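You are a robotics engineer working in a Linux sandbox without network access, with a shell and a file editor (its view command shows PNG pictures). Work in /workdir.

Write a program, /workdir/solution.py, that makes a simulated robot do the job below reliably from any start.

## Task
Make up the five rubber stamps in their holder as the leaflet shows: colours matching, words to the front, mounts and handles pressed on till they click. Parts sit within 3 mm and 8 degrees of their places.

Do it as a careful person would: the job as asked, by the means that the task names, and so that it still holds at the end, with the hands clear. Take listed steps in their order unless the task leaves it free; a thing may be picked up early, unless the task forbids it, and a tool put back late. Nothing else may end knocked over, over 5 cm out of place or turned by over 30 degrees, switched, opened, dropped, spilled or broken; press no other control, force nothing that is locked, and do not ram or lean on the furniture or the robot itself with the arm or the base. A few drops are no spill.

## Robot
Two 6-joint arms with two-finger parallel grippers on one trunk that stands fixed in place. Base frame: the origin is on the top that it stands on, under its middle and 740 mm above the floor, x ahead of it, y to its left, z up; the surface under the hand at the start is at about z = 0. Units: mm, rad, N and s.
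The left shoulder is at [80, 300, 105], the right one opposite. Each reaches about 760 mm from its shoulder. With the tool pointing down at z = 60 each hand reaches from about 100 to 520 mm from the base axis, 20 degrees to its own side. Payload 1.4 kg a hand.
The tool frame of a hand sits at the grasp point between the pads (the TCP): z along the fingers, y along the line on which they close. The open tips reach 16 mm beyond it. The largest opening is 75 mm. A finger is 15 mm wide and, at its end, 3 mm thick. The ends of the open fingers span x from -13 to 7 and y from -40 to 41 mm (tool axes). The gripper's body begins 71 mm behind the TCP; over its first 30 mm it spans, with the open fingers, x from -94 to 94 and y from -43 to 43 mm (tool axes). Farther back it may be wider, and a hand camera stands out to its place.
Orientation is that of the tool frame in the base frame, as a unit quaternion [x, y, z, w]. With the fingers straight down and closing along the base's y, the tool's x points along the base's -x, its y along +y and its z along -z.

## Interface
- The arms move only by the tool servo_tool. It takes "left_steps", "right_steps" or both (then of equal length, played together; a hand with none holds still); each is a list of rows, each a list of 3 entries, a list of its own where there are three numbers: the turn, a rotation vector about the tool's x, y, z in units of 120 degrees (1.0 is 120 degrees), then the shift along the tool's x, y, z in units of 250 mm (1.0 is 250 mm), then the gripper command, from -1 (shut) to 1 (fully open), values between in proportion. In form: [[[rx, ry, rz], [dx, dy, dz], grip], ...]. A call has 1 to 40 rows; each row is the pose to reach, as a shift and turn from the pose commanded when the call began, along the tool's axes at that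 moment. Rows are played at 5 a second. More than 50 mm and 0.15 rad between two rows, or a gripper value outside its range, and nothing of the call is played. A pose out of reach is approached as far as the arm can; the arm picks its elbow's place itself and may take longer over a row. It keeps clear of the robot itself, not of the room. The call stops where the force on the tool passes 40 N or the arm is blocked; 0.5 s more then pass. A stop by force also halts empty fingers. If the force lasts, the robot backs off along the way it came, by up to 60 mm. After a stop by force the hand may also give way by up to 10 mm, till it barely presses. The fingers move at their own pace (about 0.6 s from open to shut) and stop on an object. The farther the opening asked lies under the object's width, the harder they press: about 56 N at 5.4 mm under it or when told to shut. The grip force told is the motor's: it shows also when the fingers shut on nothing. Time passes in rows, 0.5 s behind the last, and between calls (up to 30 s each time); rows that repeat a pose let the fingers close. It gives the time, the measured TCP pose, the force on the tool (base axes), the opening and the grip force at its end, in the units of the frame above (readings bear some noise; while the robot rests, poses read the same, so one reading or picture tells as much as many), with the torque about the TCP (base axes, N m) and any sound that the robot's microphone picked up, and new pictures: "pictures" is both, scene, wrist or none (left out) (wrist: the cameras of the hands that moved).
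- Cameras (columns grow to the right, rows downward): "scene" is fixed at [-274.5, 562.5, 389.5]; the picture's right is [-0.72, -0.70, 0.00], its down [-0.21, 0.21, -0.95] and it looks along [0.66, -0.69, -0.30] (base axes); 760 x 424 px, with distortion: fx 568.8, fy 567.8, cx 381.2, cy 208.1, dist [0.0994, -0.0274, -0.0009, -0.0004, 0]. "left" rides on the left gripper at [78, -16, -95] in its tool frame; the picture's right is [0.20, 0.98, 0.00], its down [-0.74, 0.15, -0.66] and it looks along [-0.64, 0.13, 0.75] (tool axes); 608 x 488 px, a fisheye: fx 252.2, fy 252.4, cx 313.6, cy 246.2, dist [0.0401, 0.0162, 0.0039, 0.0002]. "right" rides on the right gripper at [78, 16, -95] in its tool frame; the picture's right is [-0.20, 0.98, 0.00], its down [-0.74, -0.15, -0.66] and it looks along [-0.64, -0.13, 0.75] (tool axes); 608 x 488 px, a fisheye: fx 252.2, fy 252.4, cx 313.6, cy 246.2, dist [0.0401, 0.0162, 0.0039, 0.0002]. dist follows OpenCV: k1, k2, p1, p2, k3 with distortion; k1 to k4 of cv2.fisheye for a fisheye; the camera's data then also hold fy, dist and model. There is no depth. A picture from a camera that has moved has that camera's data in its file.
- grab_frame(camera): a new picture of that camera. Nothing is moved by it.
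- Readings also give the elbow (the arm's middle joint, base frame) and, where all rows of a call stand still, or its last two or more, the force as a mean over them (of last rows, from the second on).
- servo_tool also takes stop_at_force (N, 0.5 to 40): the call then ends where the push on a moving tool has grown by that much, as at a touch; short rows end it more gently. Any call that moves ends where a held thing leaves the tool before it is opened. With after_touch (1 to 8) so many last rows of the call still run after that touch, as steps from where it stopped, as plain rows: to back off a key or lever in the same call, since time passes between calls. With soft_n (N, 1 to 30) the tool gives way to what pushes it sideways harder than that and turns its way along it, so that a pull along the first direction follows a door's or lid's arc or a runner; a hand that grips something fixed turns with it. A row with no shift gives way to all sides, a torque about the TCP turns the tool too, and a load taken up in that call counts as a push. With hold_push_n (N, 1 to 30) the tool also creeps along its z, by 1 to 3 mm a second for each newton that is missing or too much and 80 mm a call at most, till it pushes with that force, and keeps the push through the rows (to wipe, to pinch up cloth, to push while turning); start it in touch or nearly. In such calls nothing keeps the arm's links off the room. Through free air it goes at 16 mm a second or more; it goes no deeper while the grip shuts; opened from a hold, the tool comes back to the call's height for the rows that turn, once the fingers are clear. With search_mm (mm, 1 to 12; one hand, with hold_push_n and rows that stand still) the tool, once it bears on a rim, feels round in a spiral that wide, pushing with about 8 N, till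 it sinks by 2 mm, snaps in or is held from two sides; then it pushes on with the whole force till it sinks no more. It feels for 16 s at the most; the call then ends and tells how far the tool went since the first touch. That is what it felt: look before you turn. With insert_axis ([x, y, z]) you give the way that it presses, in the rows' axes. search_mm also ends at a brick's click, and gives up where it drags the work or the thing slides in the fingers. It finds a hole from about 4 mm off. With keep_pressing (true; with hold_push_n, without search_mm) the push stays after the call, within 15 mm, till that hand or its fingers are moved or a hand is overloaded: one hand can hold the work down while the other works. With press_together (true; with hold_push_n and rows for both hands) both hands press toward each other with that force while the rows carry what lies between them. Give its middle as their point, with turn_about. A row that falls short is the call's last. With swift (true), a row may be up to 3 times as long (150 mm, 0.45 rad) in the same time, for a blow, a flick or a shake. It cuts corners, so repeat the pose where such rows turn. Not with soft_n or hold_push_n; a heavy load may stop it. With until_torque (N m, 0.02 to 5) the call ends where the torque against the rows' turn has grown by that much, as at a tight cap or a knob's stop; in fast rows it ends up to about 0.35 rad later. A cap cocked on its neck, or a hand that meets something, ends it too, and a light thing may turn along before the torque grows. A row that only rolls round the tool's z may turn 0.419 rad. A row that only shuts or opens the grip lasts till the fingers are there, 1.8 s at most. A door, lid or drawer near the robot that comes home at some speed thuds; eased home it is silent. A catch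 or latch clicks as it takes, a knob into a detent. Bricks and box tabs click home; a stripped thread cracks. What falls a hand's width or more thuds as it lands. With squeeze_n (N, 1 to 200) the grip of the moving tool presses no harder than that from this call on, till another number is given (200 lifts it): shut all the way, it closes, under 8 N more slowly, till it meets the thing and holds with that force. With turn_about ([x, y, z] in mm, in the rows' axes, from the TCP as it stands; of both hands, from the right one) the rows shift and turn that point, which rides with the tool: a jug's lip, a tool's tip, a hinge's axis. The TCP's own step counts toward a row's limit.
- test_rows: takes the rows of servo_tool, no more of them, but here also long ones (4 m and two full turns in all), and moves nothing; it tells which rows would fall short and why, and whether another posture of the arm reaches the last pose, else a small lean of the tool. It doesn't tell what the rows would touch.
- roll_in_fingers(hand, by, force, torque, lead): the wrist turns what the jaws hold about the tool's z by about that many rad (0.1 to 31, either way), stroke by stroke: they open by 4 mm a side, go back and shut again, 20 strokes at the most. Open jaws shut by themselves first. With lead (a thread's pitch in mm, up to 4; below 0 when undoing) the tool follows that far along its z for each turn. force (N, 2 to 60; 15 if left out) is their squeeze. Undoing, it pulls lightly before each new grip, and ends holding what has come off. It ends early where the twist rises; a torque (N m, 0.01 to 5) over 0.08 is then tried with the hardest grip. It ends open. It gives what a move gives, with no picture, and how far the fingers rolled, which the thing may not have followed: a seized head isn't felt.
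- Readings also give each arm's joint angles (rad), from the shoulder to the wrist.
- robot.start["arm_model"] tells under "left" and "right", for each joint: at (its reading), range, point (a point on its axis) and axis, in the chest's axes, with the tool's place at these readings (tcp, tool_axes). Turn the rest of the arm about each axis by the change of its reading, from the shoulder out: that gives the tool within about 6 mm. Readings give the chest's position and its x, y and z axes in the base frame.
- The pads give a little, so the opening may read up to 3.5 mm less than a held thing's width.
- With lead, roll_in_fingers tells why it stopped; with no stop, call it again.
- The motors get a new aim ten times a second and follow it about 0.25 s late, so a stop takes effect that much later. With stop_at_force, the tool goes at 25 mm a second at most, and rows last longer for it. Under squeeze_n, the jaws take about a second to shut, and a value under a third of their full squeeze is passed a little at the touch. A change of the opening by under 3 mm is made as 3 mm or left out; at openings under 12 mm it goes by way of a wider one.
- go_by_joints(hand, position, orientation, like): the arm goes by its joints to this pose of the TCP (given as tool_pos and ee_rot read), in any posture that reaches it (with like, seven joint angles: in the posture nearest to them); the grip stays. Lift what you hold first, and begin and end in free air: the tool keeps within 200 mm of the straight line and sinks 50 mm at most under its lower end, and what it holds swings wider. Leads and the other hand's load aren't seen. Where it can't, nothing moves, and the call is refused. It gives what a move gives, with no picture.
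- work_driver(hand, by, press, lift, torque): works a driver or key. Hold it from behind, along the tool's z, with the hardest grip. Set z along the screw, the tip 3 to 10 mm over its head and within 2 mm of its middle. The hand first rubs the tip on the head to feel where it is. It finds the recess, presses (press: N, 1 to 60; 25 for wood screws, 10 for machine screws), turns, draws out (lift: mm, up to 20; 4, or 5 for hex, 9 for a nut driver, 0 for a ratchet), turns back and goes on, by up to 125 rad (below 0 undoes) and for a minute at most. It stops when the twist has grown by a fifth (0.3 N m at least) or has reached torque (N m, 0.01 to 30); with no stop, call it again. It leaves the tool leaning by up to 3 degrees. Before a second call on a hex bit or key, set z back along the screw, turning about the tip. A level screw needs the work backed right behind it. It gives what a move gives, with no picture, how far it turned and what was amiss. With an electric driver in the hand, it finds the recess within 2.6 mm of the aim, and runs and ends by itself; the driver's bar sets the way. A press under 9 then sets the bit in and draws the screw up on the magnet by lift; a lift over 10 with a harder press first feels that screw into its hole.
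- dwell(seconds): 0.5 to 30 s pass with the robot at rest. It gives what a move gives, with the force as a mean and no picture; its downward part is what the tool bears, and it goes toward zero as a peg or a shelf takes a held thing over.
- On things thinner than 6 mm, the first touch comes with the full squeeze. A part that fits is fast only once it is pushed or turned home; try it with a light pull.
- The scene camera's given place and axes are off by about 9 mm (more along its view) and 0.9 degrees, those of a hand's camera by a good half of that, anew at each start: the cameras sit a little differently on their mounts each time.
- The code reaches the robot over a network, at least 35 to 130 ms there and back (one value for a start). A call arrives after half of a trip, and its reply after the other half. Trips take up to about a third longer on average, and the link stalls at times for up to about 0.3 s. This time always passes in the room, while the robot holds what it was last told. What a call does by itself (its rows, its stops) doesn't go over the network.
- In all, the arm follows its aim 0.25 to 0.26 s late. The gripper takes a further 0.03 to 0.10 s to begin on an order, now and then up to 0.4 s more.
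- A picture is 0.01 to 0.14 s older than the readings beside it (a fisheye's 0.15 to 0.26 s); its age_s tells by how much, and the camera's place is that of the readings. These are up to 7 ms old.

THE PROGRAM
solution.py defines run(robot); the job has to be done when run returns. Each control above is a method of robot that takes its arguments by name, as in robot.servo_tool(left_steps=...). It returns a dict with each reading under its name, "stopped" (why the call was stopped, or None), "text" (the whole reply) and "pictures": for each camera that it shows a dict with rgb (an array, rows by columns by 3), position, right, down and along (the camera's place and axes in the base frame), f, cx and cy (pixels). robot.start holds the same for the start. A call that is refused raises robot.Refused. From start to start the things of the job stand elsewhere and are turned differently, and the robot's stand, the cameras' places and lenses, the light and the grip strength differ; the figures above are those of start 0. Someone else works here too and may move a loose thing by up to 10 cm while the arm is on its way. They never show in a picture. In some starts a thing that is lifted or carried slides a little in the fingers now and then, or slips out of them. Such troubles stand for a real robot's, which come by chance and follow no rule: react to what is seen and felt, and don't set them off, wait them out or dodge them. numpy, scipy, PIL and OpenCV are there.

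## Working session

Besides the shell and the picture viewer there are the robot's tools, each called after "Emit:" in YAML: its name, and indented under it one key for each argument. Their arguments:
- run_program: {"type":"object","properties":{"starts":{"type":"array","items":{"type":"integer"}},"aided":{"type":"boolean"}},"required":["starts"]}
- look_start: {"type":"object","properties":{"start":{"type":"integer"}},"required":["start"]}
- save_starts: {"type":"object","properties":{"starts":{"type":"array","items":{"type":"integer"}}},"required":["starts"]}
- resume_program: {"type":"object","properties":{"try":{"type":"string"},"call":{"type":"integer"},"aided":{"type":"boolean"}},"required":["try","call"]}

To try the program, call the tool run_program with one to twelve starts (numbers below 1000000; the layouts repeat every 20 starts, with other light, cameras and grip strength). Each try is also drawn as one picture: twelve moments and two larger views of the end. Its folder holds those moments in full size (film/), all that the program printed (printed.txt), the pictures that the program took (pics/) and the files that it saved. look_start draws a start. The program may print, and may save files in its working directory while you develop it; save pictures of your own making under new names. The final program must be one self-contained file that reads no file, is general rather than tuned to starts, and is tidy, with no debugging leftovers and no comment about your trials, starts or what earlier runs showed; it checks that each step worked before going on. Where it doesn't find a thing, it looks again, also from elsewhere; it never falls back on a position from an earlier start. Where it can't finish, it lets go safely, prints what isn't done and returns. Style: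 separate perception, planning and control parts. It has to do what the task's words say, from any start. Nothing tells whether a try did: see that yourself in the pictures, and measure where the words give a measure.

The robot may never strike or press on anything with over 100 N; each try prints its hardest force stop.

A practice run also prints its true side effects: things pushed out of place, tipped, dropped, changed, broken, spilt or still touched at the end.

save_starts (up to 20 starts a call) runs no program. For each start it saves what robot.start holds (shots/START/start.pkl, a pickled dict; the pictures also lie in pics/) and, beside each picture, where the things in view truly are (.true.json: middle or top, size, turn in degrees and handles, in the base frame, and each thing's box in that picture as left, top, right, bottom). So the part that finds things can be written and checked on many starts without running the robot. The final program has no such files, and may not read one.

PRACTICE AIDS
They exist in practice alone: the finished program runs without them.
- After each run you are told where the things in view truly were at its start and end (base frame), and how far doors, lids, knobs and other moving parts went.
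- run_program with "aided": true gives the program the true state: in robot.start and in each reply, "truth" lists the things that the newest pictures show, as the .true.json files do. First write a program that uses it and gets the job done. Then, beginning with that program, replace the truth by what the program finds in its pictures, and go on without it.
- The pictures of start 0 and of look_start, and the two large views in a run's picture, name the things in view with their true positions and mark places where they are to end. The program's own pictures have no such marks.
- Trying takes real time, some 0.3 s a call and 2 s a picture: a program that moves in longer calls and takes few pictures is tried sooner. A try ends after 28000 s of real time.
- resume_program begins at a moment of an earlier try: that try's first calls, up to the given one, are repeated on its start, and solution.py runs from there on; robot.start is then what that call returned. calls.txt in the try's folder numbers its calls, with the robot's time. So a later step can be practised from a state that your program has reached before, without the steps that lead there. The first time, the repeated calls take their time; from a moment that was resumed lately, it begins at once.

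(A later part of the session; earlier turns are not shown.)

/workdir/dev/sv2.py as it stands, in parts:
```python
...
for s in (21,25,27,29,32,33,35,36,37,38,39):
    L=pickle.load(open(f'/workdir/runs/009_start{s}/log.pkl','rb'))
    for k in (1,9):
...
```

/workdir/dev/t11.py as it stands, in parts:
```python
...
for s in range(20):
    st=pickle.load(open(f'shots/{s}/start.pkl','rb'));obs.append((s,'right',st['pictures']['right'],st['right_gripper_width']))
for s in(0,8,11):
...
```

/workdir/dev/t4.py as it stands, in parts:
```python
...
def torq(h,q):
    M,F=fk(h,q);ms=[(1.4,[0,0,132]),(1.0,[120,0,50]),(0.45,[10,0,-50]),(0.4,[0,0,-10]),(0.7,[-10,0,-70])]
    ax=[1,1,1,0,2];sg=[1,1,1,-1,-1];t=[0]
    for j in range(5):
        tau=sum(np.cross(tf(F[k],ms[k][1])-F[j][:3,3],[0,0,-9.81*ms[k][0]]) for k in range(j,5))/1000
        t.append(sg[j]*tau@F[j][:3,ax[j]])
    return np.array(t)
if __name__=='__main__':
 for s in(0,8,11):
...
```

View /workdir/pics/m.png

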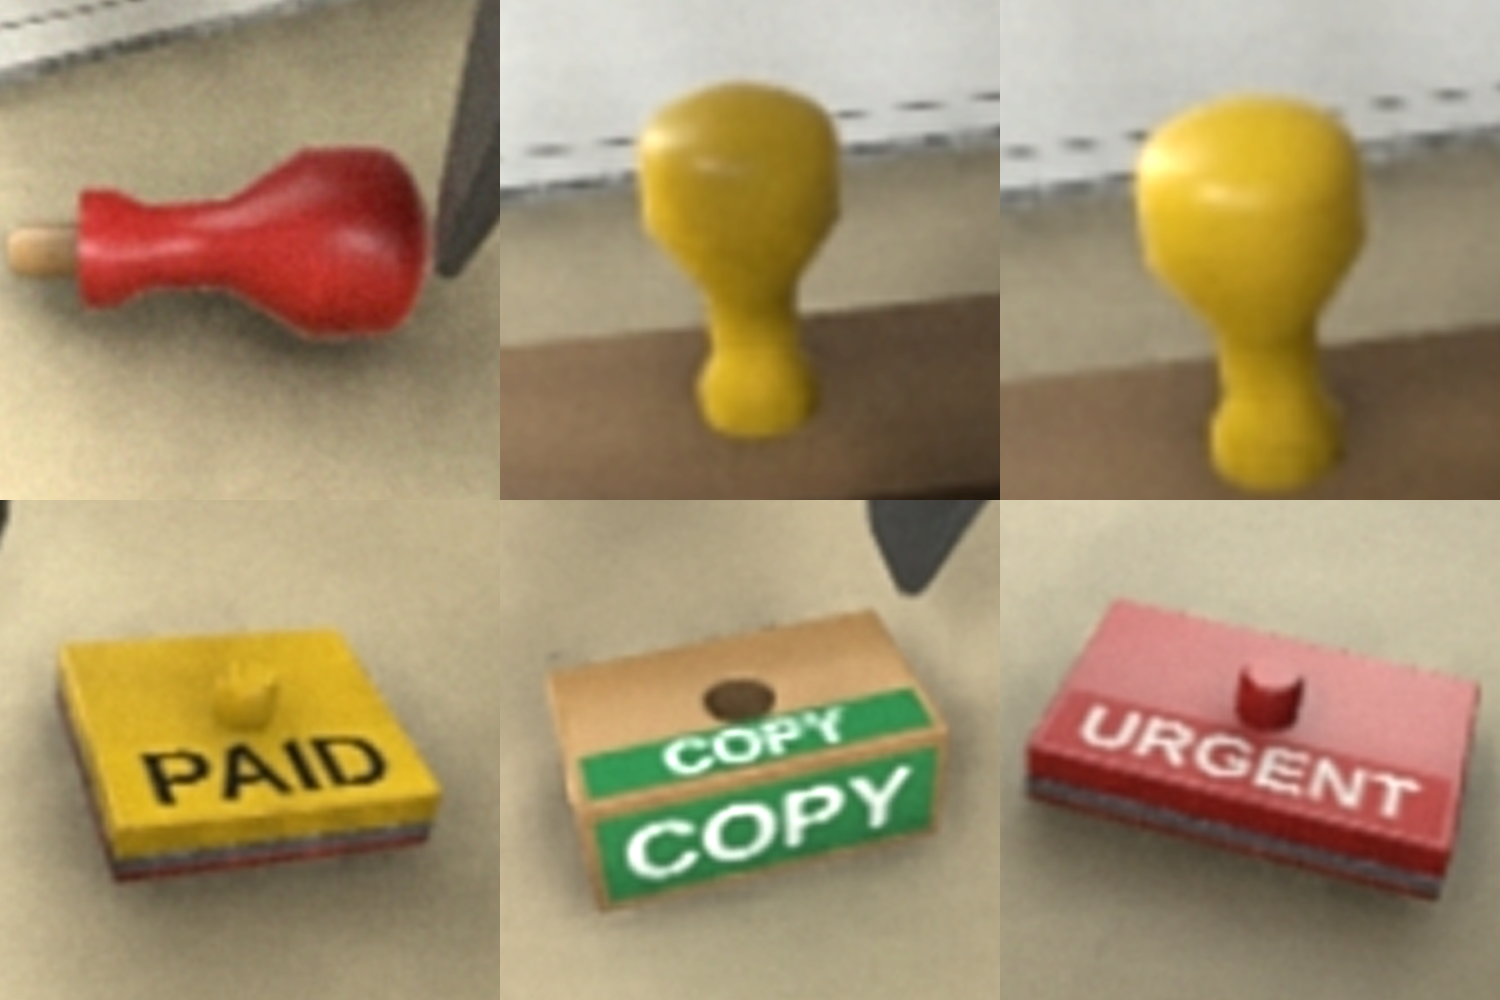

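```bash
mkdir -p /workdir/src; cd /workdir/src; cat > a_geometry.py <<'E'
"""Make up five rubber stamps in their holder: all dies, then all mounts, then all handles.

Perception  fits models of the things to the wrist pictures; one Kalman filter keeps the poses
            of the things together with the errors of both arms and their cameras.
Planning    chooses grasps, places to set a part down on the way, and clear paths.
Control     moves the arms, picks parts up, seats them and checks every step.

Lengths are in mm, angles in rad, forces in N. A pose is a 4 x 4 matrix, a twist is a shift
followed by a rotation vector. The x axis of a part runs along its word, its front is -y.
"""
from collections import namedtuple
from functools import lru_cache

import cv2
import numpy as np
from scipy.spatial.transform import Rotation

# ======================================================================================
# Geometry
# ======================================================================================

DEG = np.pi / 180
X, Y, Z = np.eye(3)
inv = np.linalg.inv
norm = np.linalg.norm


def unit(vectors):
    return vectors / (norm(vectors, axis=-1, keepdims=True) + 1e-12)


def skew(v):
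    return np.array([[0, -v[2], v[1]], [v[2], 0, -v[0]], [-v[1], v[0], 0]])


def make_pose(rotation=np.eye(3), position=(0, 0, 0)):
    shape = np.broadcast_shapes(np.shape(rotation)[:-2], np.shape(position)[:-1])
    pose = np.zeros(shape + (4, 4))
    pose[..., :3, :3], pose[..., :3, 3], pose[..., 3, 3] = rotation, position, 1
    return pose


def shift(x=0.0, y=0.0, z=0.0):
    return make_pose(position=np.stack(np.broadcast_arrays(x, y, z), -1))


def turn(axis, angle):
    k, angle = skew(axis), np.asarray(angle, float)[..., None, None]
    return make_pose(np.eye(3) + np.sin(angle) * k + (1 - np.cos(angle)) * (k @ k))


def from_twist(twist):
    twist = np.asarray(twist, float)
    return make_pose(Rotation.from_rotvec(twist[..., 3:]).as_matrix(), twist[..., :3])


def to_twist(pose):
    return np.concatenate([pose[..., :3, 3], Rotation.from_matrix(pose[..., :3, :3]).as_rotvec()], -1)


def adjoint(pose):
    """The matrix that takes twists from the pose's own axes to those of its parent."""
    rotation = pose[:3, :3]
    return np.block([[rotation, skew(pose[:3, 3]) @ rotation], [np.zeros((3, 3)), rotation]])


def transform(pose, points):
    points = np.asarray(points, float)
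    if pose.ndim == 2:
        return points @ pose[:3, :3].T + pose[:3, 3]
    return points @ np.swapaxes(pose[..., :3, :3], -1, -2) + pose[..., None, :3, 3]


def moved(pose, offset):
    """The pose shifted along its parent's axes."""
    return make_pose(position=offset) @ pose


def heading(pose):
    return np.arctan2(pose[..., 1, 0], pose[..., 0, 0])


def wrap(angle):
    return (angle + np.pi) % (2 * np.pi) - np.pi


def spread(shifts, degrees):
    """Covariance of a twist from its standard deviations."""
    return np.diag(np.r_[np.broadcast_to(shifts, 3), np.broadcast_to(degrees, 3) * DEG] ** 2)


def in_own_axes(pose, covariance):
    """A twist covariance given along the parent's axes, restated along the pose's own."""
    change = np.kron(np.eye(2), pose[:3, :3].T)
    return change @ covariance @ change.T


class Boxes:
    """Oriented boxes that hide things from a camera and stand in the way of an arm."""

    def __init__(self, boxes):
        self.inverse = inv(np.reshape([pose for pose, _ in boxes], (-1, 4, 4)))
        self.half = np.reshape([half for _, half in boxes], (-1, 1, 3))

    def distance(self, points):
        """Signed distance of each point to the nearest box."""
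        excess = np.abs(transform(self.inverse, points.reshape(-1, 3))) - self.half
        signed = norm(np.maximum(excess, 0), axis=-1) + np.minimum(excess.max(-1), 0)
        return signed.min(0, initial=1e3).reshape(points.shape[:-1])

    def hide(self, eye, points):
        """Whether a box lies between the eye and each point."""
        start = transform(self.inverse, eye[None])
        step = transform(self.inverse, points + unit(eye - points) * 1.5) - start + 1e-9
        one, other = (-self.half - start) / step, (self.half - start) / step
        enter = np.maximum(np.minimum(one, other).max(-1), 0)
        leave = np.minimum(np.maximum(one, other).min(-1), 1)
        return (enter < leave).any(0)


E
cat > b_shapes.py <<'E'
# ======================================================================================
# Models of the things
# ======================================================================================

COLOURS = ('blue', 'red', 'green', 'yellow', 'white')
FOOTPRINT = dict(zip(COLOURS, ((56, 26), (50, 32), (44, 26), (40, 36), (34, 30))))
POCKET_X = dict(zip(COLOURS, (-126.8, -52.4, 16.0, 79.4, 137.8)))
POCKET_PLAY, POCKET_DEPTH = 0.7, 5.0
HOLDER_SIZE = (335.0, 70.0, 21.0)
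RACK_SIZE, RACK_PITCH = (300.0, 50.0, 16.0), 62.0
DIE_HEIGHT, DIE_PEG = 10.0, 6.0
MOUNT_HEIGHT = 18.0
HANDLE_PEG = 10.0
HANDLE_PROFILE = np.array([(0, 3.6), (9.99, 3.6), (10, 8), (14, 8), (18, 5.5), (30, 6.3), (42, 13.3), (51, 13.3),
                           (55, 11), (57.6, 6), (58, 0)])
FINGER_OUTLINE = np.array([(-53.5, 2.4, -40), (-7.25, 0, 13.4), (6.3, 0, 15.4), (7.3, 2.6, 15.1),
                           (7.25, 7.5, -12.2), (7.25, 21.5, -46)])

Edges = namedtuple('Edges', 'point along inward tag')
Patches = namedtuple('Patches', 'point area material')


class Shape:
    """A rigid thing: edges of its plain faces, coloured patches of its surface, and boxes round it."""

    def __init__(self, spacing):
        self.spacing = spacing
        self.edges, self.patches, self.boxes = [], [], []

    def add_box(self, size, centre):
        self.boxes.append((shift(*centre), np.array(size) / 2))

    def add_edge(self, start, end, normal, inward, tag=''):
        """A border of a face whose colour is plain from there as far as `inward` reaches."""
        start, end = np.array(start, float), np.array(end, float)
        start, end = start + unit(end - start) * 0.8, end - unit(end - start) * 0.8
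        count = max(1, round(norm(end - start) / self.spacing))
        along = (end - start) / count / 2
        self.edges += [np.r_[start + (2 * i + 1) * along, along, inward, normal, TAG(tag)] for i in range(count)]

    def add_circle(self, centre, radius, normal, plain, tag=''):
        for angle in np.arange(0, 360, 30) * DEG:
            outward = np.array([np.cos(angle), np.sin(angle), 0])
            self.edges.append(np.r_[centre + radius * outward, np.cross(Z, outward) * radius / 5,
                                    plain * outward, normal, TAG(tag)])

    def add_face(self, centre, right, up, material, plain=(0, 0, 0, 0), tag=''):
        """A rectangle seen from outside; `plain` is for its left, right, lower and upper edge."""
        centre, right, up = (np.array(v, float) for v in (centre, right, up))
        normal = unit(np.cross(right, up))
        for k, (depth, out, along) in enumerate(zip(plain, (-right, right, -up, up), (up, up, right, right))):
            if depth:
                self.add_edge(centre + out - along, centre + out + along, normal, -unit(out) * depth, tag + ' ' + 'lrdu'[k])
        if material:
            counts = [max(1, round(1.6 * norm(v) / self.spacing)) for v in (right, up)]
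            area = 4 * norm(right) * norm(up) / np.prod(counts)
            self.patches += [np.r_[centre + ((2 * i + 1) / counts[0] - 1) * right + ((2 * j + 1) / counts[1] - 1) * up,
                                   normal * area, MATERIALS.index(material)]
                             for i in range(counts[0]) for j in range(counts[1])]

    def add_walls(self, half_x, half_y, low, high, material, plain=(0, 0, 0, 0), sides=(-Y, X, Y, -X), tag=''):
        half = np.array([half_x, half_y, 0])
        for out in sides:
            self.add_face(out * half + Z * (low + high) / 2, np.cross(Z, out) * half, Z * (high - low) / 2,
                          material, plain, tag + ('x' if out[0] else 'y'))

    def finish(self):
        self.edges, self.patches = np.reshape(self.edges, (-1, 13)), np.reshape(self.patches, (-1, 7))
        return self

    def outline(self, eye):
        """The edges of the faces that are turned to the eye."""
        edges = self.edges[(unit(eye - self.edges[:, :3]) * self.edges[:, 9:12]).sum(1) > 0.12]
        return Edges(edges[:, :3], edges[:, 3:6], edges[:, 6:9], edges[:, 12])

    def surface(self, eye):
        """The patches that are turned to the eye, with the area that they show to it."""
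        area = (unit(eye - self.patches[:, :3]) * self.patches[:, 3:6]).sum(1)
        patches = self.patches[area > 0]
        return Patches(patches[:, :3], area[area > 0], patches[:, 6].astype(int))


class HandleShape(Shape):
    """The turned handle, from the tip of its peg along z."""

    def __init__(self, colour):
        super().__init__(3.5)
        self.add_box((24, 24, 24), (0, 0, 46))
        self.add_box((14, 14, 24), (0, 0, 22))
        self.add_box((6, 6, 10), (0, 0, 5))
        rings = []
        for k, ((z0, r0), (z1, r1)) in enumerate(zip(HANDLE_PROFILE, HANDLE_PROFILE[1:])):
            length = np.hypot(z1 - z0, r1 - r0)
            count = max(1, round(length / self.spacing))
            rings += [(z0 + (z1 - z0) * s, r0 + (r1 - r0) * s, (r0 - r1) / length, (z1 - z0) / length, length / count, TAG('flank %d' % k))
                      for s in (np.arange(count) + 0.5) / count]
        self.rings = np.array(rings)
        for z, radius, normal_z, normal_r, width, _ in rings:
            for angle in np.arange(0, 360, 36) * DEG + z:
                out = np.array([np.cos(angle), np.sin(angle), 0])
                self.patches.append(np.r_[out * radius + Z * z, (out * normal_r + Z * normal_z) * width * radius * 36 * DEG,
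                                          MATERIALS.index(colour if z >= HANDLE_PEG - 0.1 else 'wood')])
        self.finish()

    @staticmethod
    def in_sight(eye, points):
        way = points[:, None] + unit(eye - points)[:, None] * np.arange(1.5, 50, 2.5)[:, None]
        radius = np.interp(way[..., 2], *HANDLE_PROFILE.T, left=0, right=0)
        return (norm(way[..., :2], axis=-1) > radius - 0.15).all(1)

    def outline(self, eye):
        """The silhouette: it runs along the flanks and round the corners of the profile."""
        distance, bearing = norm(eye[:2]) + 1e-6, np.arctan2(eye[1], eye[0])
        found = []
        for z, radius, normal_z, normal_r, width, tag in self.rings:
            cosine = (radius + normal_z / (normal_r + 1e-9) * (z - eye[2])) / distance
            for angle in bearing + np.arccos(cosine) * np.array([-1, 1]) if abs(cosine) < 1 else ():
                out = np.array([np.cos(angle), np.sin(angle), 0])
                found.append(np.r_[out * radius + Z * z, (Z * normal_r - out * normal_z) * width / 2,
                                   -(out * normal_r + Z * normal_z) * 3, tag])
        steps = np.diff(HANDLE_PROFILE, axis=0)
        slopes = np.arctan2(-steps[:, 1], steps[:, 0])
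        for k, ((z, radius), below, above) in enumerate(zip(HANDLE_PROFILE, np.r_[-np.pi / 2, slopes], slopes)):
            angles = bearing + np.linspace(0, 2 * np.pi, int(radius) * 2 + 2, endpoint=False)
            out = np.c_[np.cos(angles), np.sin(angles), 0 * angles]
            points = out * radius + Z * z
            sight = unit(eye - points)
            facing = [(sight * (out * np.cos(s) + Z * np.sin(s))).sum(1) > 0 for s in (below, above)]
            along = np.cross(Z, out)
            inward = unit(np.cross(along, sight))
            inward *= -np.sign(inward @ Z * np.sin((below + above) / 2)
                               + (inward * out).sum(1) * np.cos((below + above) / 2))[:, None]
            found += list(np.c_[points, along * 1.2, inward * 3, 0 * angles + TAG('ring %d' % k)][(facing[0] != facing[1]) & (above > below)])
        found = np.reshape(found, (-1, 10))
        found = found[self.in_sight(eye, found[:, :3])]
        return Edges(found[:, :3], found[:, 3:6], found[:, 6:9], found[:, 9])

    def surface(self, eye):
        patches = super().surface(eye)
        return select(patches, self.in_sight(eye, patches.point))


def select(record, keep):
    return type(record)(*(field[keep] for field in record))


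def die_shape(colour):
    x, y = np.array(FOOTPRINT[colour]) / 2
    shape = Shape(4.0)
    shape.add_box((2 * x, 2 * y, DIE_HEIGHT), (0, 0, DIE_HEIGHT / 2))
    shape.add_box((7, 7, DIE_PEG), (0, 0, DIE_HEIGHT + DIE_PEG / 2))
    shape.add_face((0, y / 2 - 2, DIE_HEIGHT), X * x, Y * (y / 2 + 2), colour, (5, 5, 0, 4), 'top')
    shape.add_face((0, -y / 2 - 2, DIE_HEIGHT), X * x, Y * (y / 2 - 2), colour, (1.5, 1.5, 1.5, 0), 'word')
    shape.add_walls(x, y, 5, DIE_HEIGHT, colour, (4, 4, 2.5, 2.5), tag='plate')
    shape.add_walls(x, y, 0, 5, 'dark', (0, 0, 1, 0), tag='foam')
    shape.add_face((0, 0, 0), X * x, -Y * y, 'red', (2, 2, 2, 2), 'under')
    return shape.finish()


def mount_shape(colour):
    x, y = np.array(FOOTPRINT[colour]) / 2
    height, label = MOUNT_HEIGHT, -4.5
    shape = Shape(4.0)
    shape.add_box((2 * x, 2 * y, height), (0, 0, height / 2))
    shape.add_face((0, (y + label) / 2, height), X * x, Y * (y - label) / 2, 'wood', (5, 5, 0, 4), 'top')
    for sign in (-1, 1):
        shape.add_edge((sign * 5, label, height), (sign * (x - 1), label, height), Z, Y * 4, 'label border')
    shape.add_face((0, (1 - y + label) / 2, height), X * (x - 1), Y * (y - 1 + label) / 2, colour, (1.2, 1.2, 1, 0), 'toplabel')
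    shape.add_face((0, -y, height / 2), X * (x - 1), Z * (height / 2 - 1), colour, (1.2, 1.2, 1.5, 1.5), 'frontlabel')
    shape.add_walls(x, y, 0, height, 'wood', (5, 5, 5, 5), (X, Y, -X), 'wall')
    shape.add_face((0, 0, 0), X * x, -Y * y, 'wood', (5, 5, 5, 5), 'under')
    shape.add_circle(Z * height, 4.0, Z, -3, 'hole')
    shape.add_circle(Z * 0, 4.0, -Z, -3, 'lower hole')
    return shape.finish()


def holder_shape():
    x, y, height = HOLDER_SIZE[0] / 2, HOLDER_SIZE[1] / 2, HOLDER_SIZE[2]
    floor = height - POCKET_DEPTH
    shape = Shape(8.0)
    shape.add_box((2 * x, 2 * y, floor), (0, 0, floor / 2))
    shape.add_face((0, 0, height), X * x, Y * y, None, (5, 5, 7, 7), 'top')
    shape.add_walls(x, y, 0, height, 'slate', (6, 6, 4, 0), tag='wall')
    bars = [-x]
    for colour in COLOURS:
        middle, (a, b) = POCKET_X[colour], np.array(FOOTPRINT[colour]) / 2 + POCKET_PLAY
        bars += [middle - a, middle + a]
        shape.add_face((middle, 0, floor), X * a, Y * b, 'pocket')
        for sign in (-1, 1):
            shape.add_edge((middle + sign * a, -b, height), (middle + sign * a, b, height), Z, X * sign * 5, 'pocket x')
            shape.add_edge((middle - a, sign * b, height), (middle + a, sign * b, height), Z, Y * sign * 7, 'pocket y')
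            shape.add_face((middle, sign * (y + b) / 2, height), X * a, Y * (y - b) / 2, 'slate')
            shape.add_box((2 * a, y - b, POCKET_DEPTH), (middle, sign * (y + b) / 2, (floor + height) / 2))
    for left, right in np.reshape(bars + [x], (-1, 2)):
        shape.add_face(((left + right) / 2, 0, height), X * (right - left) / 2, Y * y, 'slate')
        shape.add_box((right - left, 2 * y, POCKET_DEPTH), ((left + right) / 2, 0, (floor + height) / 2))
    return shape.finish()


def rack_shape():
    x, y, height = RACK_SIZE[0] / 2, RACK_SIZE[1] / 2, RACK_SIZE[2]
    shape = Shape(8.0)
    shape.add_box(RACK_SIZE, (0, 0, height / 2))
    shape.add_face((0, 0, height), X * x, Y * y, 'brown', (8, 8, 8, 8), 'top')
    shape.add_walls(x, y, 0, height, 'brown', (6, 6, 6, 0), tag='wall')
    return shape.finish()


@lru_cache(maxsize=8)
def finger_shape(opening):
    """The outline of both fingers in the tool's frame, as the wrist camera sees it."""
    shape = Shape(4.0)
    towards_camera = unit(X - Z)
    for sign in (-1, 1):
        corners = (FINGER_OUTLINE + Y * opening / 2) * (1, sign, 1)
        for k, (start, end, inward) in enumerate(zip(corners, corners[1:], (X * 5, -Z * 4, -Z * 4, -Y * sign * 2.5, -Y * sign * 4))):
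            shape.add_edge(start, end, towards_camera, inward, 'finger %d' % k)
    return shape.finish()


E
cat > c_kinematics.py <<'E'
# ======================================================================================
# Kinematics
# ======================================================================================

SIDES = ('left', 'right')
ARM_BASE = {'left': np.array([60.0, 300, 105]), 'right': np.array([60.0, -300, 105])}
JOINT_AXES = (Z, Y, Y, Y, -X, -Z)
JOINT_ZEROS = np.array([0, 0, 90, 90, 90, 0]) * DEG
LINKS = np.array([(0, 0, 0), (20, 0, 0), (0, 0, 264), (245, 0, 60), (0, 0, -74), (0, 0, 0)], float)
JOINT_LOW = np.array([-2.58, -1.535, 0.035, -1.535, 0.035, -2.059])
JOINT_HIGH = np.array([2.58, 2.059, 3.054, 1.535, 3.106, 2.059])
LINK_MASSES = ((1.4, (0, 0, 132)), (1.0, (120, 0, 50)), (0.45, (10, 0, -50)), (0.4, (0, 0, -10)), (0.7, (-10, 0, -70)))
DOWN = turn(Y, np.pi)
FLANGE_TO_TOOL = shift(-44, 0, -166.3) @ DOWN
MAX_OPENING = 75.0


def link_frames(side, joints):
    """The frame behind each joint, then that of the tool."""
    frames, frame = [], shift(*ARM_BASE[side])
    for i, (link, axis) in enumerate(zip(LINKS, JOINT_AXES)):
        frame = frame @ shift(*link) @ turn(axis, joints[..., i] - JOINT_ZEROS[i])
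        frames.append(frame)
    return frames + [frame @ FLANGE_TO_TOOL]


def forward(side, joints):
    return link_frames(side, joints)[-1]


def inverse(side, pose):
    """Joint angles for tool poses, elbow up; NaN where the arm is too short."""
    flange = pose @ inv(FLANGE_TO_TOOL)
    x, y, z = np.moveaxis(flange[..., :3, 3] - ARM_BASE[side], -1, 0)
    bearing = np.arctan2(y, x)
    wrist = turn(Z, -bearing) @ flange
    pitch = np.arctan2(wrist[..., 0, 2], wrist[..., 2, 2])
    sideways = -np.arcsin(np.clip(wrist[..., 1, 2], -1, 1))
    roll = np.arctan2(wrist[..., 1, 0], wrist[..., 1, 1])
    out = np.hypot(x, y) - LINKS[1, 0] - LINKS[4, 2] * np.sin(pitch)
    up = z - LINKS[4, 2] * np.cos(pitch)
    upper, fore, span = norm(LINKS[2]), norm(LINKS[3]), np.hypot(out, up)
    with np.errstate(invalid='ignore'):
        rise = np.arctan2(up, out) + np.arccos((upper ** 2 + span ** 2 - fore ** 2) / (2 * upper * span))
    shoulder = np.pi / 2 - rise
    forearm = np.arctan2(LINKS[3, 2], LINKS[3, 0]) - np.arctan2(up - upper * np.sin(rise), out - upper * np.cos(rise))
    return np.stack([bearing, shoulder, forearm - shoulder, pitch - forearm, -sideways, -roll], -1) + JOINT_ZEROS


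def joint_room(joints):
    """How far the joints are from their nearest limit, counting a stretched elbow as one."""
    room = np.minimum(joints - JOINT_LOW, JOINT_HIGH - joints).min(-1)
    return np.nan_to_num(np.minimum(room, joints[..., 2] - 0.33), nan=-1.0)


def gravity_torques(side, joints):
    """Rough load on each joint in N m, for the sag of the arm."""
    frames = link_frames(side, joints)
    torques = np.zeros(joints.shape)
    for i in range(1, 6):
        axis = frames[i][..., :3, :3] @ JOINT_AXES[i]
        for frame, (mass, centre) in list(zip(frames[1:], LINK_MASSES))[i - 1:]:
            lever = frame[..., :3, :3] @ centre + frame[..., :3, 3] - frames[i][..., :3, 3]
            torques[..., i] += (np.cross(lever, -Z * mass * 0.00981) * axis).sum(-1)
    return torques


def camera_mount(side):
    """Nominal pose of a wrist camera in the tool's frame."""
    axes = np.array([(-0.2026, -0.7387, -0.6429), (0.9793, -0.1528, -0.133), (0, -0.6565, 0.7543)])
    mount = make_pose(Rotation.from_matrix(axes).as_matrix(), (78, 16.2, -95))
    return mount if side == 'right' else np.diag([1, -1, 1, 1]) @ mount @ np.diag([-1, 1, 1, 1])


E
cat > d_world.py <<'E'
# ======================================================================================
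# Perception: the filter over arms, cameras and things
# ======================================================================================

ON_TABLE = spread((30, 30, 0.1), (0.1, 0.1, 15))
MODEL_ERROR = spread(0.15, 0.1)


class Frame(namedtuple('Frame', 'pose jacobian')):
    """A pose, and how it moves along its own axes with each number of the filter's state."""

    def then(self, step):
        return Frame(self.pose @ step, adjoint(inv(step)) @ self.jacobian)

    def seen_from(self, other):
        pose = inv(other.pose) @ self.pose
        return Frame(pose, self.jacobian - adjoint(inv(pose)) @ other.jacobian)


class Thing:
    """A thing in the room. Its parent is None for the table, the side of a hand, or another thing."""

    def __init__(self, kind, colour, shape):
        self.kind, self.colour, self.shape = kind, colour, shape
        self.name = f'{colour} {kind}' if colour else kind
        self.parent, self.anchor = None, None

    @property
    def known(self):
        return self.anchor is not None


class World:
    """Extended Kalman filter over the errors of the arms and cameras and the poses of the things."""

    ARM_ERRORS = {
        'base': spread(8, 0.3),
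        'joints': np.diag(np.array([1.2, 1.5, 1.5, 2.5, 2.5, 2.5]) * DEG) ** 2,
        'sag': np.diag(np.array([0, 0.1, 0.15, 0.4, 0.4, 0.4]) * DEG) ** 2,
        'play': np.diag(np.array([0.14, 0.08, 0.08, 0.12, 0.12, 0.12]) * DEG) ** 2,
        'tool': spread((0.5, 0.5, 1.5), 0.1),
        'camera': spread((3, 3, 6), 0.4),
    }
    TOOL_OFFSET = shift(z=-3.0)

    def __init__(self, things):
        self.things = things
        keys = [(side, name) for side in SIDES for name in self.ARM_ERRORS] + things
        self.block = {key: slice(6 * i, 6 * i + 6) for i, key in enumerate(keys)}
        self.state = np.zeros(6 * len(keys))
        self.covariance = np.zeros((len(self.state),) * 2)
        self.joints = {}
        for side in SIDES:
            for name, covariance in self.ARM_ERRORS.items():
                self.loosen((side, name), covariance)

    def error(self, key):
        return self.state[self.block[key]]

    def loosen(self, key, covariance):
        self.covariance[self.block[key], self.block[key]] += covariance

    def set_joints(self, side, joints):
        """Take new readings. The farther an arm has moved, the less is known of its play."""
        travel = np.abs(joints - self.joints.get(side, joints)).max()
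        kept, block = np.exp(-travel / 0.06), self.block[side, 'play']
        self.state[block] *= kept
        self.covariance[block] *= kept
        self.covariance[:, block] *= kept
        self.loosen((side, 'play'), self.ARM_ERRORS['play'] * (1 - kept ** 2))
        self.loosen((side, 'joints'), self.ARM_ERRORS['play'] * 0.05 * min(travel, 1))
        self.joints[side] = joints

    # ---- frames ----

    def varied(self, frame, key):
        frame = frame.then(from_twist(self.error(key)))
        frame.jacobian[:, self.block[key]] += np.eye(6)
        return frame

    def true_joints(self, side, joints):
        return (joints + self.error((side, 'joints')) + self.error((side, 'play'))
                + self.error((side, 'sag')) * gravity_torques(side, joints))

    def base_error(self, side):
        return shift(*ARM_BASE[side]) @ from_twist(self.error((side, 'base'))) @ shift(*-ARM_BASE[side])

    def frame(self, of):
        """The frame of the table (None), of a hand (its side) or of a thing."""
        origin = Frame(np.eye(4), np.zeros((6, len(self.state))))
        if of is None:
            return origin
        if of not in SIDES:
            return self.varied(self.frame(of.parent).then(of.anchor), of)
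        frame = self.varied(origin.then(shift(*ARM_BASE[of])), (of, 'base'))
        angles, torques = self.true_joints(of, self.joints[of]) - JOINT_ZEROS, gravity_torques(of, self.joints[of])
        for i, (link, axis) in enumerate(zip(LINKS, JOINT_AXES)):
            frame = frame.then(shift(*link) @ turn(axis, angles[i]))
            for name, gain in (('joints', 1), ('play', 1), ('sag', torques[i])):
                frame.jacobian[3:, self.block[of, name].start + i] += axis * gain
        return self.varied(frame.then(FLANGE_TO_TOOL @ self.TOOL_OFFSET), (of, 'tool'))

    def camera_frame(self, side):
        return self.varied(self.frame(side).then(camera_mount(side)), (side, 'camera'))

    def pose(self, of):
        return self.frame(of).pose

    def local_pose(self, thing):
        """The pose of a thing in its parent's frame."""
        return thing.anchor @ from_twist(self.error(thing))

    def mount(self, side):
        return camera_mount(side) @ from_twist(self.error((side, 'camera')))

    def uncertainty(self, frame):
        return frame.jacobian @ self.covariance @ frame.jacobian.T

    def true_frames(self, side, joints):
        """Where the links and the tool truly are at these readings."""
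        frames = [self.base_error(side) @ frame for frame in link_frames(side, self.true_joints(side, joints))]
        return frames[:-1] + [frames[-1] @ self.TOOL_OFFSET @ from_twist(self.error((side, 'tool')))]

    def joints_for(self, side, pose):
        """The readings at which the tool truly has this pose."""
        tool = self.TOOL_OFFSET @ from_twist(self.error((side, 'tool')))
        true = inverse(side, inv(self.base_error(side)) @ pose @ inv(tool))
        return true - (self.true_joints(side, true) - true)

    def boxes(self, leave_out=()):
        poses = {thing: self.pose(thing) for thing in self.things if thing.known and thing not in leave_out}
        return [(pose @ box, half) for thing, pose in poses.items() for box, half in thing.shape.boxes]

    # ---- changes ----

    def put(self, thing, parent, pose, covariance):
        """Start afresh on a thing; pose and covariance are in the parent's axes."""
        block = self.block[thing]
        thing.parent, thing.anchor = parent, pose
        self.state[block] = self.covariance[block] = self.covariance[:, block] = 0
        self.loosen(thing, in_own_axes(pose, covariance))

    def hand_over(self, thing, parent):
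        """Leave a thing where it is, but let it ride with another parent from now on."""
        relative, block = self.frame(thing).seen_from(self.frame(parent)), self.block[thing]
        thing.parent, thing.anchor = parent, relative.pose
        self.state[block] = 0
        self.covariance[block] = relative.jacobian @ self.covariance
        self.covariance[:, block] = self.covariance @ relative.jacobian.T

    def unsettle(self, thing, covariance):
        """Allow that a thing has moved by so much along its parent's axes."""
        self.loosen(thing, in_own_axes(self.local_pose(thing), covariance))

    def correct(self, predict, pose, rows, values, limit=np.inf):
        """Take in that `rows` times the twist from `pose` to the frame `predict()` equals `values`.

        Nothing changes if that is more surprising than `limit`; returns whether it was taken in.
        """
        before = self.state.copy()
        noise = np.eye(len(rows)) + rows @ MODEL_ERROR @ rows.T
        for _ in range(3):
            frame = predict()
            jacobian = rows @ frame.jacobian
            innovation = values - rows @ to_twist(inv(pose) @ frame.pose) + jacobian @ (self.state - before)
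            weight = inv(jacobian @ self.covariance @ jacobian.T + noise)
            gain = self.covariance @ jacobian.T @ weight
            self.state = before + gain @ innovation
        self.surprise = innovation @ weight @ innovation
        if self.surprise > limit:
            self.state = before
            return False
        self.covariance -= gain @ (jacobian @ self.covariance)
        self.covariance = (self.covariance + self.covariance.T) / 2
        return True


E
cat > e_vision.py <<'E'
# ======================================================================================
# Perception: fitting a shape to a picture
# ======================================================================================

Fit = namedtuple('Fit', 'pose rows values matched seen detail')


class Picture:
    """A fisheye picture from a wrist camera."""

    def __init__(self, data):
        self.focal, self.centre = np.array([data['f'], data['fy']]), np.array([data['cx'], data['cy']])
        self.distortion = np.r_[np.array(data['dist'])[::-1], 1]
        axes = np.array([data['right'], data['down'], data['along']]).T
        self.read_pose = make_pose(Rotation.from_matrix(axes).as_matrix(), data['position'])
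        self.rgb = cv2.GaussianBlur(data['rgb'].astype(np.float32), (0, 0), 0.6)
        rows, columns = np.indices(self.rgb.shape[:2])
        self.rays = self.ray(np.dstack([columns, rows]))
        self.lens = (np.hypot(columns - self.centre[0], rows - self.centre[1]) < 293) & (rows > 2) & (rows < 370)
        self.usable = self.lens.astype(np.float32)

    def project(self, points):
        radius = np.hypot(points[..., 0], points[..., 1]) + 1e-9
        angle = np.arctan2(radius, points[..., 2])
        scale = angle * np.polyval(self.distortion, angle * angle) / radius
        return points[..., :2] * scale[..., None] * self.focal + self.centre

    def ray(self, pixels):
        plane = (pixels - self.centre) / self.focal
        angles = np.linspace(0, 1.6, 400)
        angle = np.interp(norm(plane, axis=-1), angles * np.polyval(self.distortion, angles ** 2), angles)
        return np.concatenate([unit(plane) * np.sin(angle)[..., None], np.cos(angle)[..., None]], -1)

    def mask_fingers(self, mount, opening):
        """Mark what the fingers cover as not usable."""
        covered = np.zeros(self.lens.shape, np.uint8)
        root = [(7.25, 0, -46), (-53.5, 20, -46)]
        pieces = (np.r_[FINGER_OUTLINE[:5], [(-22, 7.5, -12)]],
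                  np.r_[FINGER_OUTLINE[[0, 4, 5]], root, [(7.25, 0, -12)]],
                  np.r_[FINGER_OUTLINE[[0, 5]], root, [(7.25, 27, -60), (7.25, 22, -75), (-70, 0, -75), (7.25, 0, -75)]])
        for sign in (-1, 1):
            for piece in pieces:
                corners = transform(inv(mount), (piece + Y * opening / 2) * (1, sign, 1))
                share = np.linspace(0, 1, 6)[:, None, None, None]
                pixels = self.project(corners[:, None] * share + corners * (1 - share)).reshape(-1, 2)
                cv2.fillConvexPoly(covered, cv2.convexHull(np.round(pixels).astype(np.int32)), 1)
        covered = cv2.dilate(covered, np.ones((5, 5), np.uint8))
        self.usable = (self.lens & (covered == 0)).astype(np.float32)


def sample(image, pixels, interpolation=cv2.INTER_LINEAR):
    """Values of an image at pixels of any array shape; zero outside."""
    if not pixels.size:
        return np.zeros(pixels.shape[:-1] + image.shape[2:], np.float32)
    flat = np.ascontiguousarray(pixels, np.float32).reshape(len(pixels), -1, 2)
    return cv2.remap(image, flat, None, interpolation).reshape(pixels.shape[:-1] + image.shape[2:])


def visible_edges(picture, shape, pose, blockers):
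    """The edges in sight, with their pixels, half spans, outward normals and plain widths."""
    edges = shape.outline(inv(pose)[:3, 3])
    points = transform(pose, edges.point)
    pixels = picture.project(points)
    span = picture.project(transform(pose, edges.point + edges.along)) - pixels
    normal = unit(span[:, ::-1] * (1, -1))
    inward = picture.project(transform(pose, edges.point + edges.inward)) - pixels
    plain = (inward * normal).sum(1)
    normal *= -np.sign(plain)[:, None]
    around = pixels[:, None] + np.stack([span, -span, 2 * normal, -2 * normal], 1)
    keep = (np.abs(plain) > 1.0) & (norm(span, axis=1) > 0.4) & (sample(picture.usable, around) > 0.9).all(1)
    keep &= ~blockers.hide(np.zeros(3), points) & ~blockers.hide(np.zeros(3), transform(pose, edges.point + edges.inward))
    return select(edges, keep), pixels[keep], span[keep], normal[keep], np.abs(plain[keep])


def find_steps(picture, pixels, span, normal, plain, reach):
    """How far out along its normal each edge's colour ends, and with what contrast."""
    along = pixels[:, None] + span[:, None] * np.linspace(-0.8, 0.8, 5)[:, None]
    offsets = np.arange(-reach - 2, reach + 2.1, 0.5)
    profile = sample(picture.rgb, along[:, :, None] + normal[:, None, None] * offsets[:, None], cv2.INTER_CUBIC).mean(1)
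    depth = np.minimum(plain[:, None], reach + 1.5) * (1.0, 0.8)
    inner = sample(picture.rgb, along[:, :, None] - normal[:, None, None] * depth[:, None, :, None])
    inner = np.median(inner.reshape(len(pixels), -1, 3), axis=1)
    change = norm(profile - inner[:, None], axis=2) / (norm(profile, axis=2).mean(1, keepdims=True) + 15)
    slope = change[:, 2:] - change[:, :-2]
    first = np.clip(1 - change[:, :-6] / (change[:, 6:] + 1e-6), 0, 1)
    rank = np.sqrt(np.maximum(slope[:, 2:-2], 0)) * first * np.exp(-0.5 * (offsets[3:-3] / reach) ** 2)
    rank *= (slope[:, 2:-2] >= slope[:, 1:-3]) & (slope[:, 2:-2] >= slope[:, 3:-1])
    index, best = np.arange(len(pixels)), rank.argmax(1) + 2
    left, peak, right = (slope[index, best + k] for k in (-1, 0, 1))
    fraction = np.clip(0.5 * (left - right) / np.minimum(left - 2 * peak + right, -1e-6), -0.5, 0.5)
    return offsets[best + 1] + 0.5 * fraction, np.where(rank.max(1) > 0, peak, 0)


def fit_edges(picture, shape, pose, prior, blockers, reaches=(5, 3, 2, 2)):
    """Refine the pose of a shape in the camera's frame; `prior` is a pose with its covariance."""
    nudges = from_twist(np.eye(6) * 1e-4)
    stiffness = inv(prior[1] + spread(0.01, 0.01))
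    for reach in reaches:
        edges, pixels, span, normal, plain = visible_edges(picture, shape, pose, blockers)
        if len(pixels) < 6:
            return None
        offset, contrast = find_steps(picture, pixels, span, normal, plain, reach)
        jacobian = ((picture.project(transform(pose @ nudges, edges.point)) - pixels) * normal).sum(-1).T / 1e-4
        precision = (contrast > 0.012) / (0.4 ** 2 + (0.02 / (contrast + 1e-6)) ** 2)
        pull, step = to_twist(inv(pose) @ prior[0]), np.zeros(6)
        for scale in (reach / 2, reach / 3, reach / 4, reach / 4):
            weight = precision / (1 + ((offset - jacobian @ step) / scale) ** 2) ** 2
            information = jacobian.T @ (jacobian * weight[:, None])
            step = np.linalg.solve(information + stiffness, jacobian.T @ (weight * offset) + stiffness @ pull)
        pose = pose @ from_twist(step)
    residual = offset - jacobian @ step
    basis, rows = np.linalg.qr(jacobian * np.sqrt(weight)[:, None])
    matched = int(((np.abs(residual) < 0.9) & (contrast > 0.02)).sum())
    return Fit(pose, rows, basis.T @ (np.sqrt(weight) * residual), matched, len(pixels),
               (edges, pixels, normal, offset, residual, contrast))


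E
cat > /workdir/dev/build.py <<'E'
import glob,re,sys
HEAD='''
TAGS=[]
def TAG(t):
    if t not in TAGS: TAGS.append(t)
    return TAGS.index(t)
'''
def source():
    fs=sorted(glob.glob('/workdir/src/[a-z]_*.py'));s=[open(f).read() for f in fs]
    return s[0]+(HEAD if 'TAG(' in ''.join(s) else '')+''.join(s[1:])
open('/workdir/dev/S.py','w').write(source())
E
cd /workdir; echo "MATERIALS = ('table', 'blue', 'red', 'green', 'yellow', 'white', 'wood', 'brown', 'slate', 'pocket', 'dark')" > src/b_aaa.py; python dev/build.py; python - <<'E'
import sys;sys.path.insert(0,'dev')
import S,base,t4,numpy as np
q=np.array([.3,.4,1.3,.2,1.2,.5])
print(abs(S.forward('right',q)-t4.fk('right',q)[0]).max(),S.inverse('right',S.forward('right',q)),S.gravity_torques('right',q),t4.torq('right',q))
for f in (S.die_shape('red'),S.mount_shape('red'),S.holder_shape(),S.rack_shape(),S.HandleShape('red'),S.finger_shape(75)): print(len(f.outline(np.array([30,-100,100.])).point),len(f.surface(np.array([30,-100,100.])).point))
E
```

```text
1.1368683772161603e-13 [0.3 0.4 1.3 0.2 1.2 0.5] [ 0.    9.73  6.45  1.41  0.07 -0.04] [ 0.    9.73  6.45  1.41  0.07 -0.04]
78 92
90 114
238 310
127 210
61 106
0 0
```

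```bash
cd /workdir; cat > dev/common.py <<'E'
import sys;sys.path.insert(0,'/workdir/dev')
import pickle,json,glob,time,os
from S import *
import S
np.set_printoptions(precision=2,suppress=True,linewidth=200)
WORD=dict(received='blue',urgent='red',copy='green',paid='yellow',void='white')
def truth(start):
    d={}
    for f in glob.glob(f'/workdir/shots/{start%20}/pics/*.true.json'):
        for t in json.load(open(f))['things']: d[t['name']]=t
    out={}
    for n,t in d.items():
        w=n.split();c=t['centre'];M=shift(c[0],c[1],0)@turn(Z,t['yaw']*DEG)
        if w[-1]=='holder': out['holder']=M
        elif w[-1]=='die': out[w[0]+' die']=M
        elif w[-1]=='mount': out[WORD[w[0]]+' mount']=M
        elif w[-1]=='handle':
            if t['tilt']<10: out[w[0]+' handle']=M@shift(z=6)
            else: out['lying']=(w[0],np.array(c),t['yaw'])
    for k,c in enumerate(('red','yellow','white','blue','green')):
        if c+' handle' in out and ('rack' not in out or c=='white'): out['rack']=out[c+' handle']@shift(-(k-2)*62,0,-6)
    return out
def draw(pic,fits,scale=2,gain=True):
    im=pic.rgb[:380,:,::-1];im=np.clip(im*max(1,min(4,170/np.percentile(im,85))),0,255).astype(np.uint8)
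    im=cv2.resize(im,None,fx=scale,fy=scale,interpolation=cv2.INTER_CUBIC)
    for f in fits:
        e,px,n,off,res,c=f.detail
        for p,r,cc in zip(px+n*(off-res)[:,None],res,c):
            cv2.circle(im,tuple(np.int32(((p+.5)*scale-.5)*16)),14,(0,255,0) if abs(r)<.9 and cc>.02 else (255,0,255),-1,16,4)
    return im[::-1,::-1].copy()
def grid(ims,cols,out='/workdir/pics/m.png'):
    ims=list(ims)
    while len(ims)%cols: ims.append(ims[0]*0)
    cv2.imwrite(out,np.vstack([np.hstack(ims[i:i+cols]) for i in range(0,len(ims),cols)]))
def newthings():
    t=[Thing('holder','',holder_shape()),Thing('rack','',rack_shape())]
    for c in COLOURS: t+=[Thing('die',c,die_shape(c)),Thing('mount',c,mount_shape(c)),Thing('handle',c,HandleShape(c))]
    return t
E
cat > dev/boot.py <<'E'
from common import *
rng=np.random.default_rng(0)
def esearch(pic,shape,pose,cov,bl,signed=False,n=1500):
    mean=pose;C=cov.copy()
    for d in (5,4,3,3,2,2):
        e,px,sp,nm,pl=visible_edges(pic,shape,mean,bl)
        if len(px)<6: return mean
        F=np.log(cv2.GaussianBlur(pic.rgb,(0,0),d/2)+10)
        tw=rng.multivariate_normal(np.zeros(6),C,n);P=mean@from_twist(tw)
        uv=pic.project(transform(P,e.point));g=sample(F,uv+nm*d*.7)-sample(F,uv-nm*d*.7)
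        g=np.clip(g.mean(-1),-.3,.3) if signed else np.minimum(norm(g,axis=-1),.4)
        s=(g*sample(pic.usable,uv)).sum(1);el=tw[np.argsort(-s)[:25]]
        mean=mean@from_twist(el[:6].mean(0));C=np.cov(el.T)*1.0+C*.08
    return mean
def process(w,side,data,opening,first,log):
    pic=Picture(data);w.set_joints(side,inverse(side,pic.read_pose@inv(camera_mount(side))));fits=[];none=Boxes([])
    if first:
        pr=lambda:w.frame(side).seen_from(w.camera_frame(side));fr=pr();cov=w.uncertainty(fr);sh=finger_shape(opening)
        f=fit_edges(pic,sh,esearch(pic,sh,fr.pose,cov*1.5,none,True),(fr.pose,cov),none)
        if f and f.matched>.6*f.seen: w.correct(pr,f.pose,f.rows,f.values,40);fits.append(f);log.append(('finger',f,None))
        else: print('finger fail',side,f and (f.matched,f.seen))
    pic.mask_fingers(w.mount(side),opening)
    C=w.camera_frame(side).pose
    for t in sorted([t for t in w.things if t.known],key=lambda t:norm(w.pose(t)[:3,3]-C[:3,3])/(3 if t.kind=='holder' else 1)):
        pr=lambda:w.frame(t).seen_from(w.camera_frame(side));fr=pr();cov=w.uncertainty(fr)
        if norm(fr.pose[:3,3])>(600 if t.kind in('holder','rack') else 380): continue
        Ci=inv(w.camera_frame(side).pose);bl=Boxes([(Ci@p,h) for p,h in w.boxes([t])])
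        if len(visible_edges(pic,t.shape,fr.pose,bl)[1])<(100 if t.kind=='holder' else 20): continue
        p0=esearch(pic,t.shape,fr.pose,cov*1.5,bl) if np.trace(cov[:3,:3])>9 else fr.pose
        f=fit_edges(pic,t.shape,p0,(fr.pose,cov),bl,(3,3,2,2))
        if f is None: continue
        fits.append(f)
        if f.matched>.6*f.seen:
            ok=w.correct(pr,f.pose,f.rows,f.values,40);log.append((t,f,w.surprise))
    return pic,fits
def setup(s):
    w=World(newthings());tr=truth(s)
    for t in w.things:
        if t.name in tr: w.put(t,None,tr[t.name],spread((.7,.7,.1),(.1,.1,.5)))
    return w
if __name__=='__main__':
  for s in map(int,sys.argv[1:]):
    L=pickle.load(open(f'/workdir/runs/009_start{s}/log.pkl','rb'));st=None;w=setup(s);ims=[];log=[]
    order=[10,9,11,8,7,12,2,1,3,0,4,5,6]
    for rep in range(2):
      out=[];log=[]
      for k in order:
        h,r,p=L[k];pic,fits=process(w,h,p,r[h+'_gripper_width'],rep==0,log)
        if rep: ims.append(cv2.resize(draw(pic,fits),None,fx=.66,fy=.66,interpolation=cv2.INTER_AREA));out.append((h,p,w.camera_frame(h).pose,w.mount(h),r[h+'_gripper_width']))
    print(s,len(log),'surprise',np.percentile([l[2] for l in log],[50,90,100]),[(h,np.degrees(w.error((h,'joints'))).round(1).tolist()) for h in SIDES])
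    pickle.dump((out,{t.name:w.pose(t) for t in w.things if t.known}),open(f'/workdir/dev/boot{s}.pkl','wb'))
    grid([ims[i] for i in (0,1,3,4,6,7)],2)
E
time python dev/boot.py 20
```

```text
20 34 surprise [ 1.63  3.18 12.58] [('left', [-0.6, 0.3, 0.8, 1.2, -1.5, 2.3]), ('right', [0.1, 0.4, 0.4, -0.6, 0.9, -0.8])]
real	0m6.110s
user	0m6.416s
sys	0m0.190s
```

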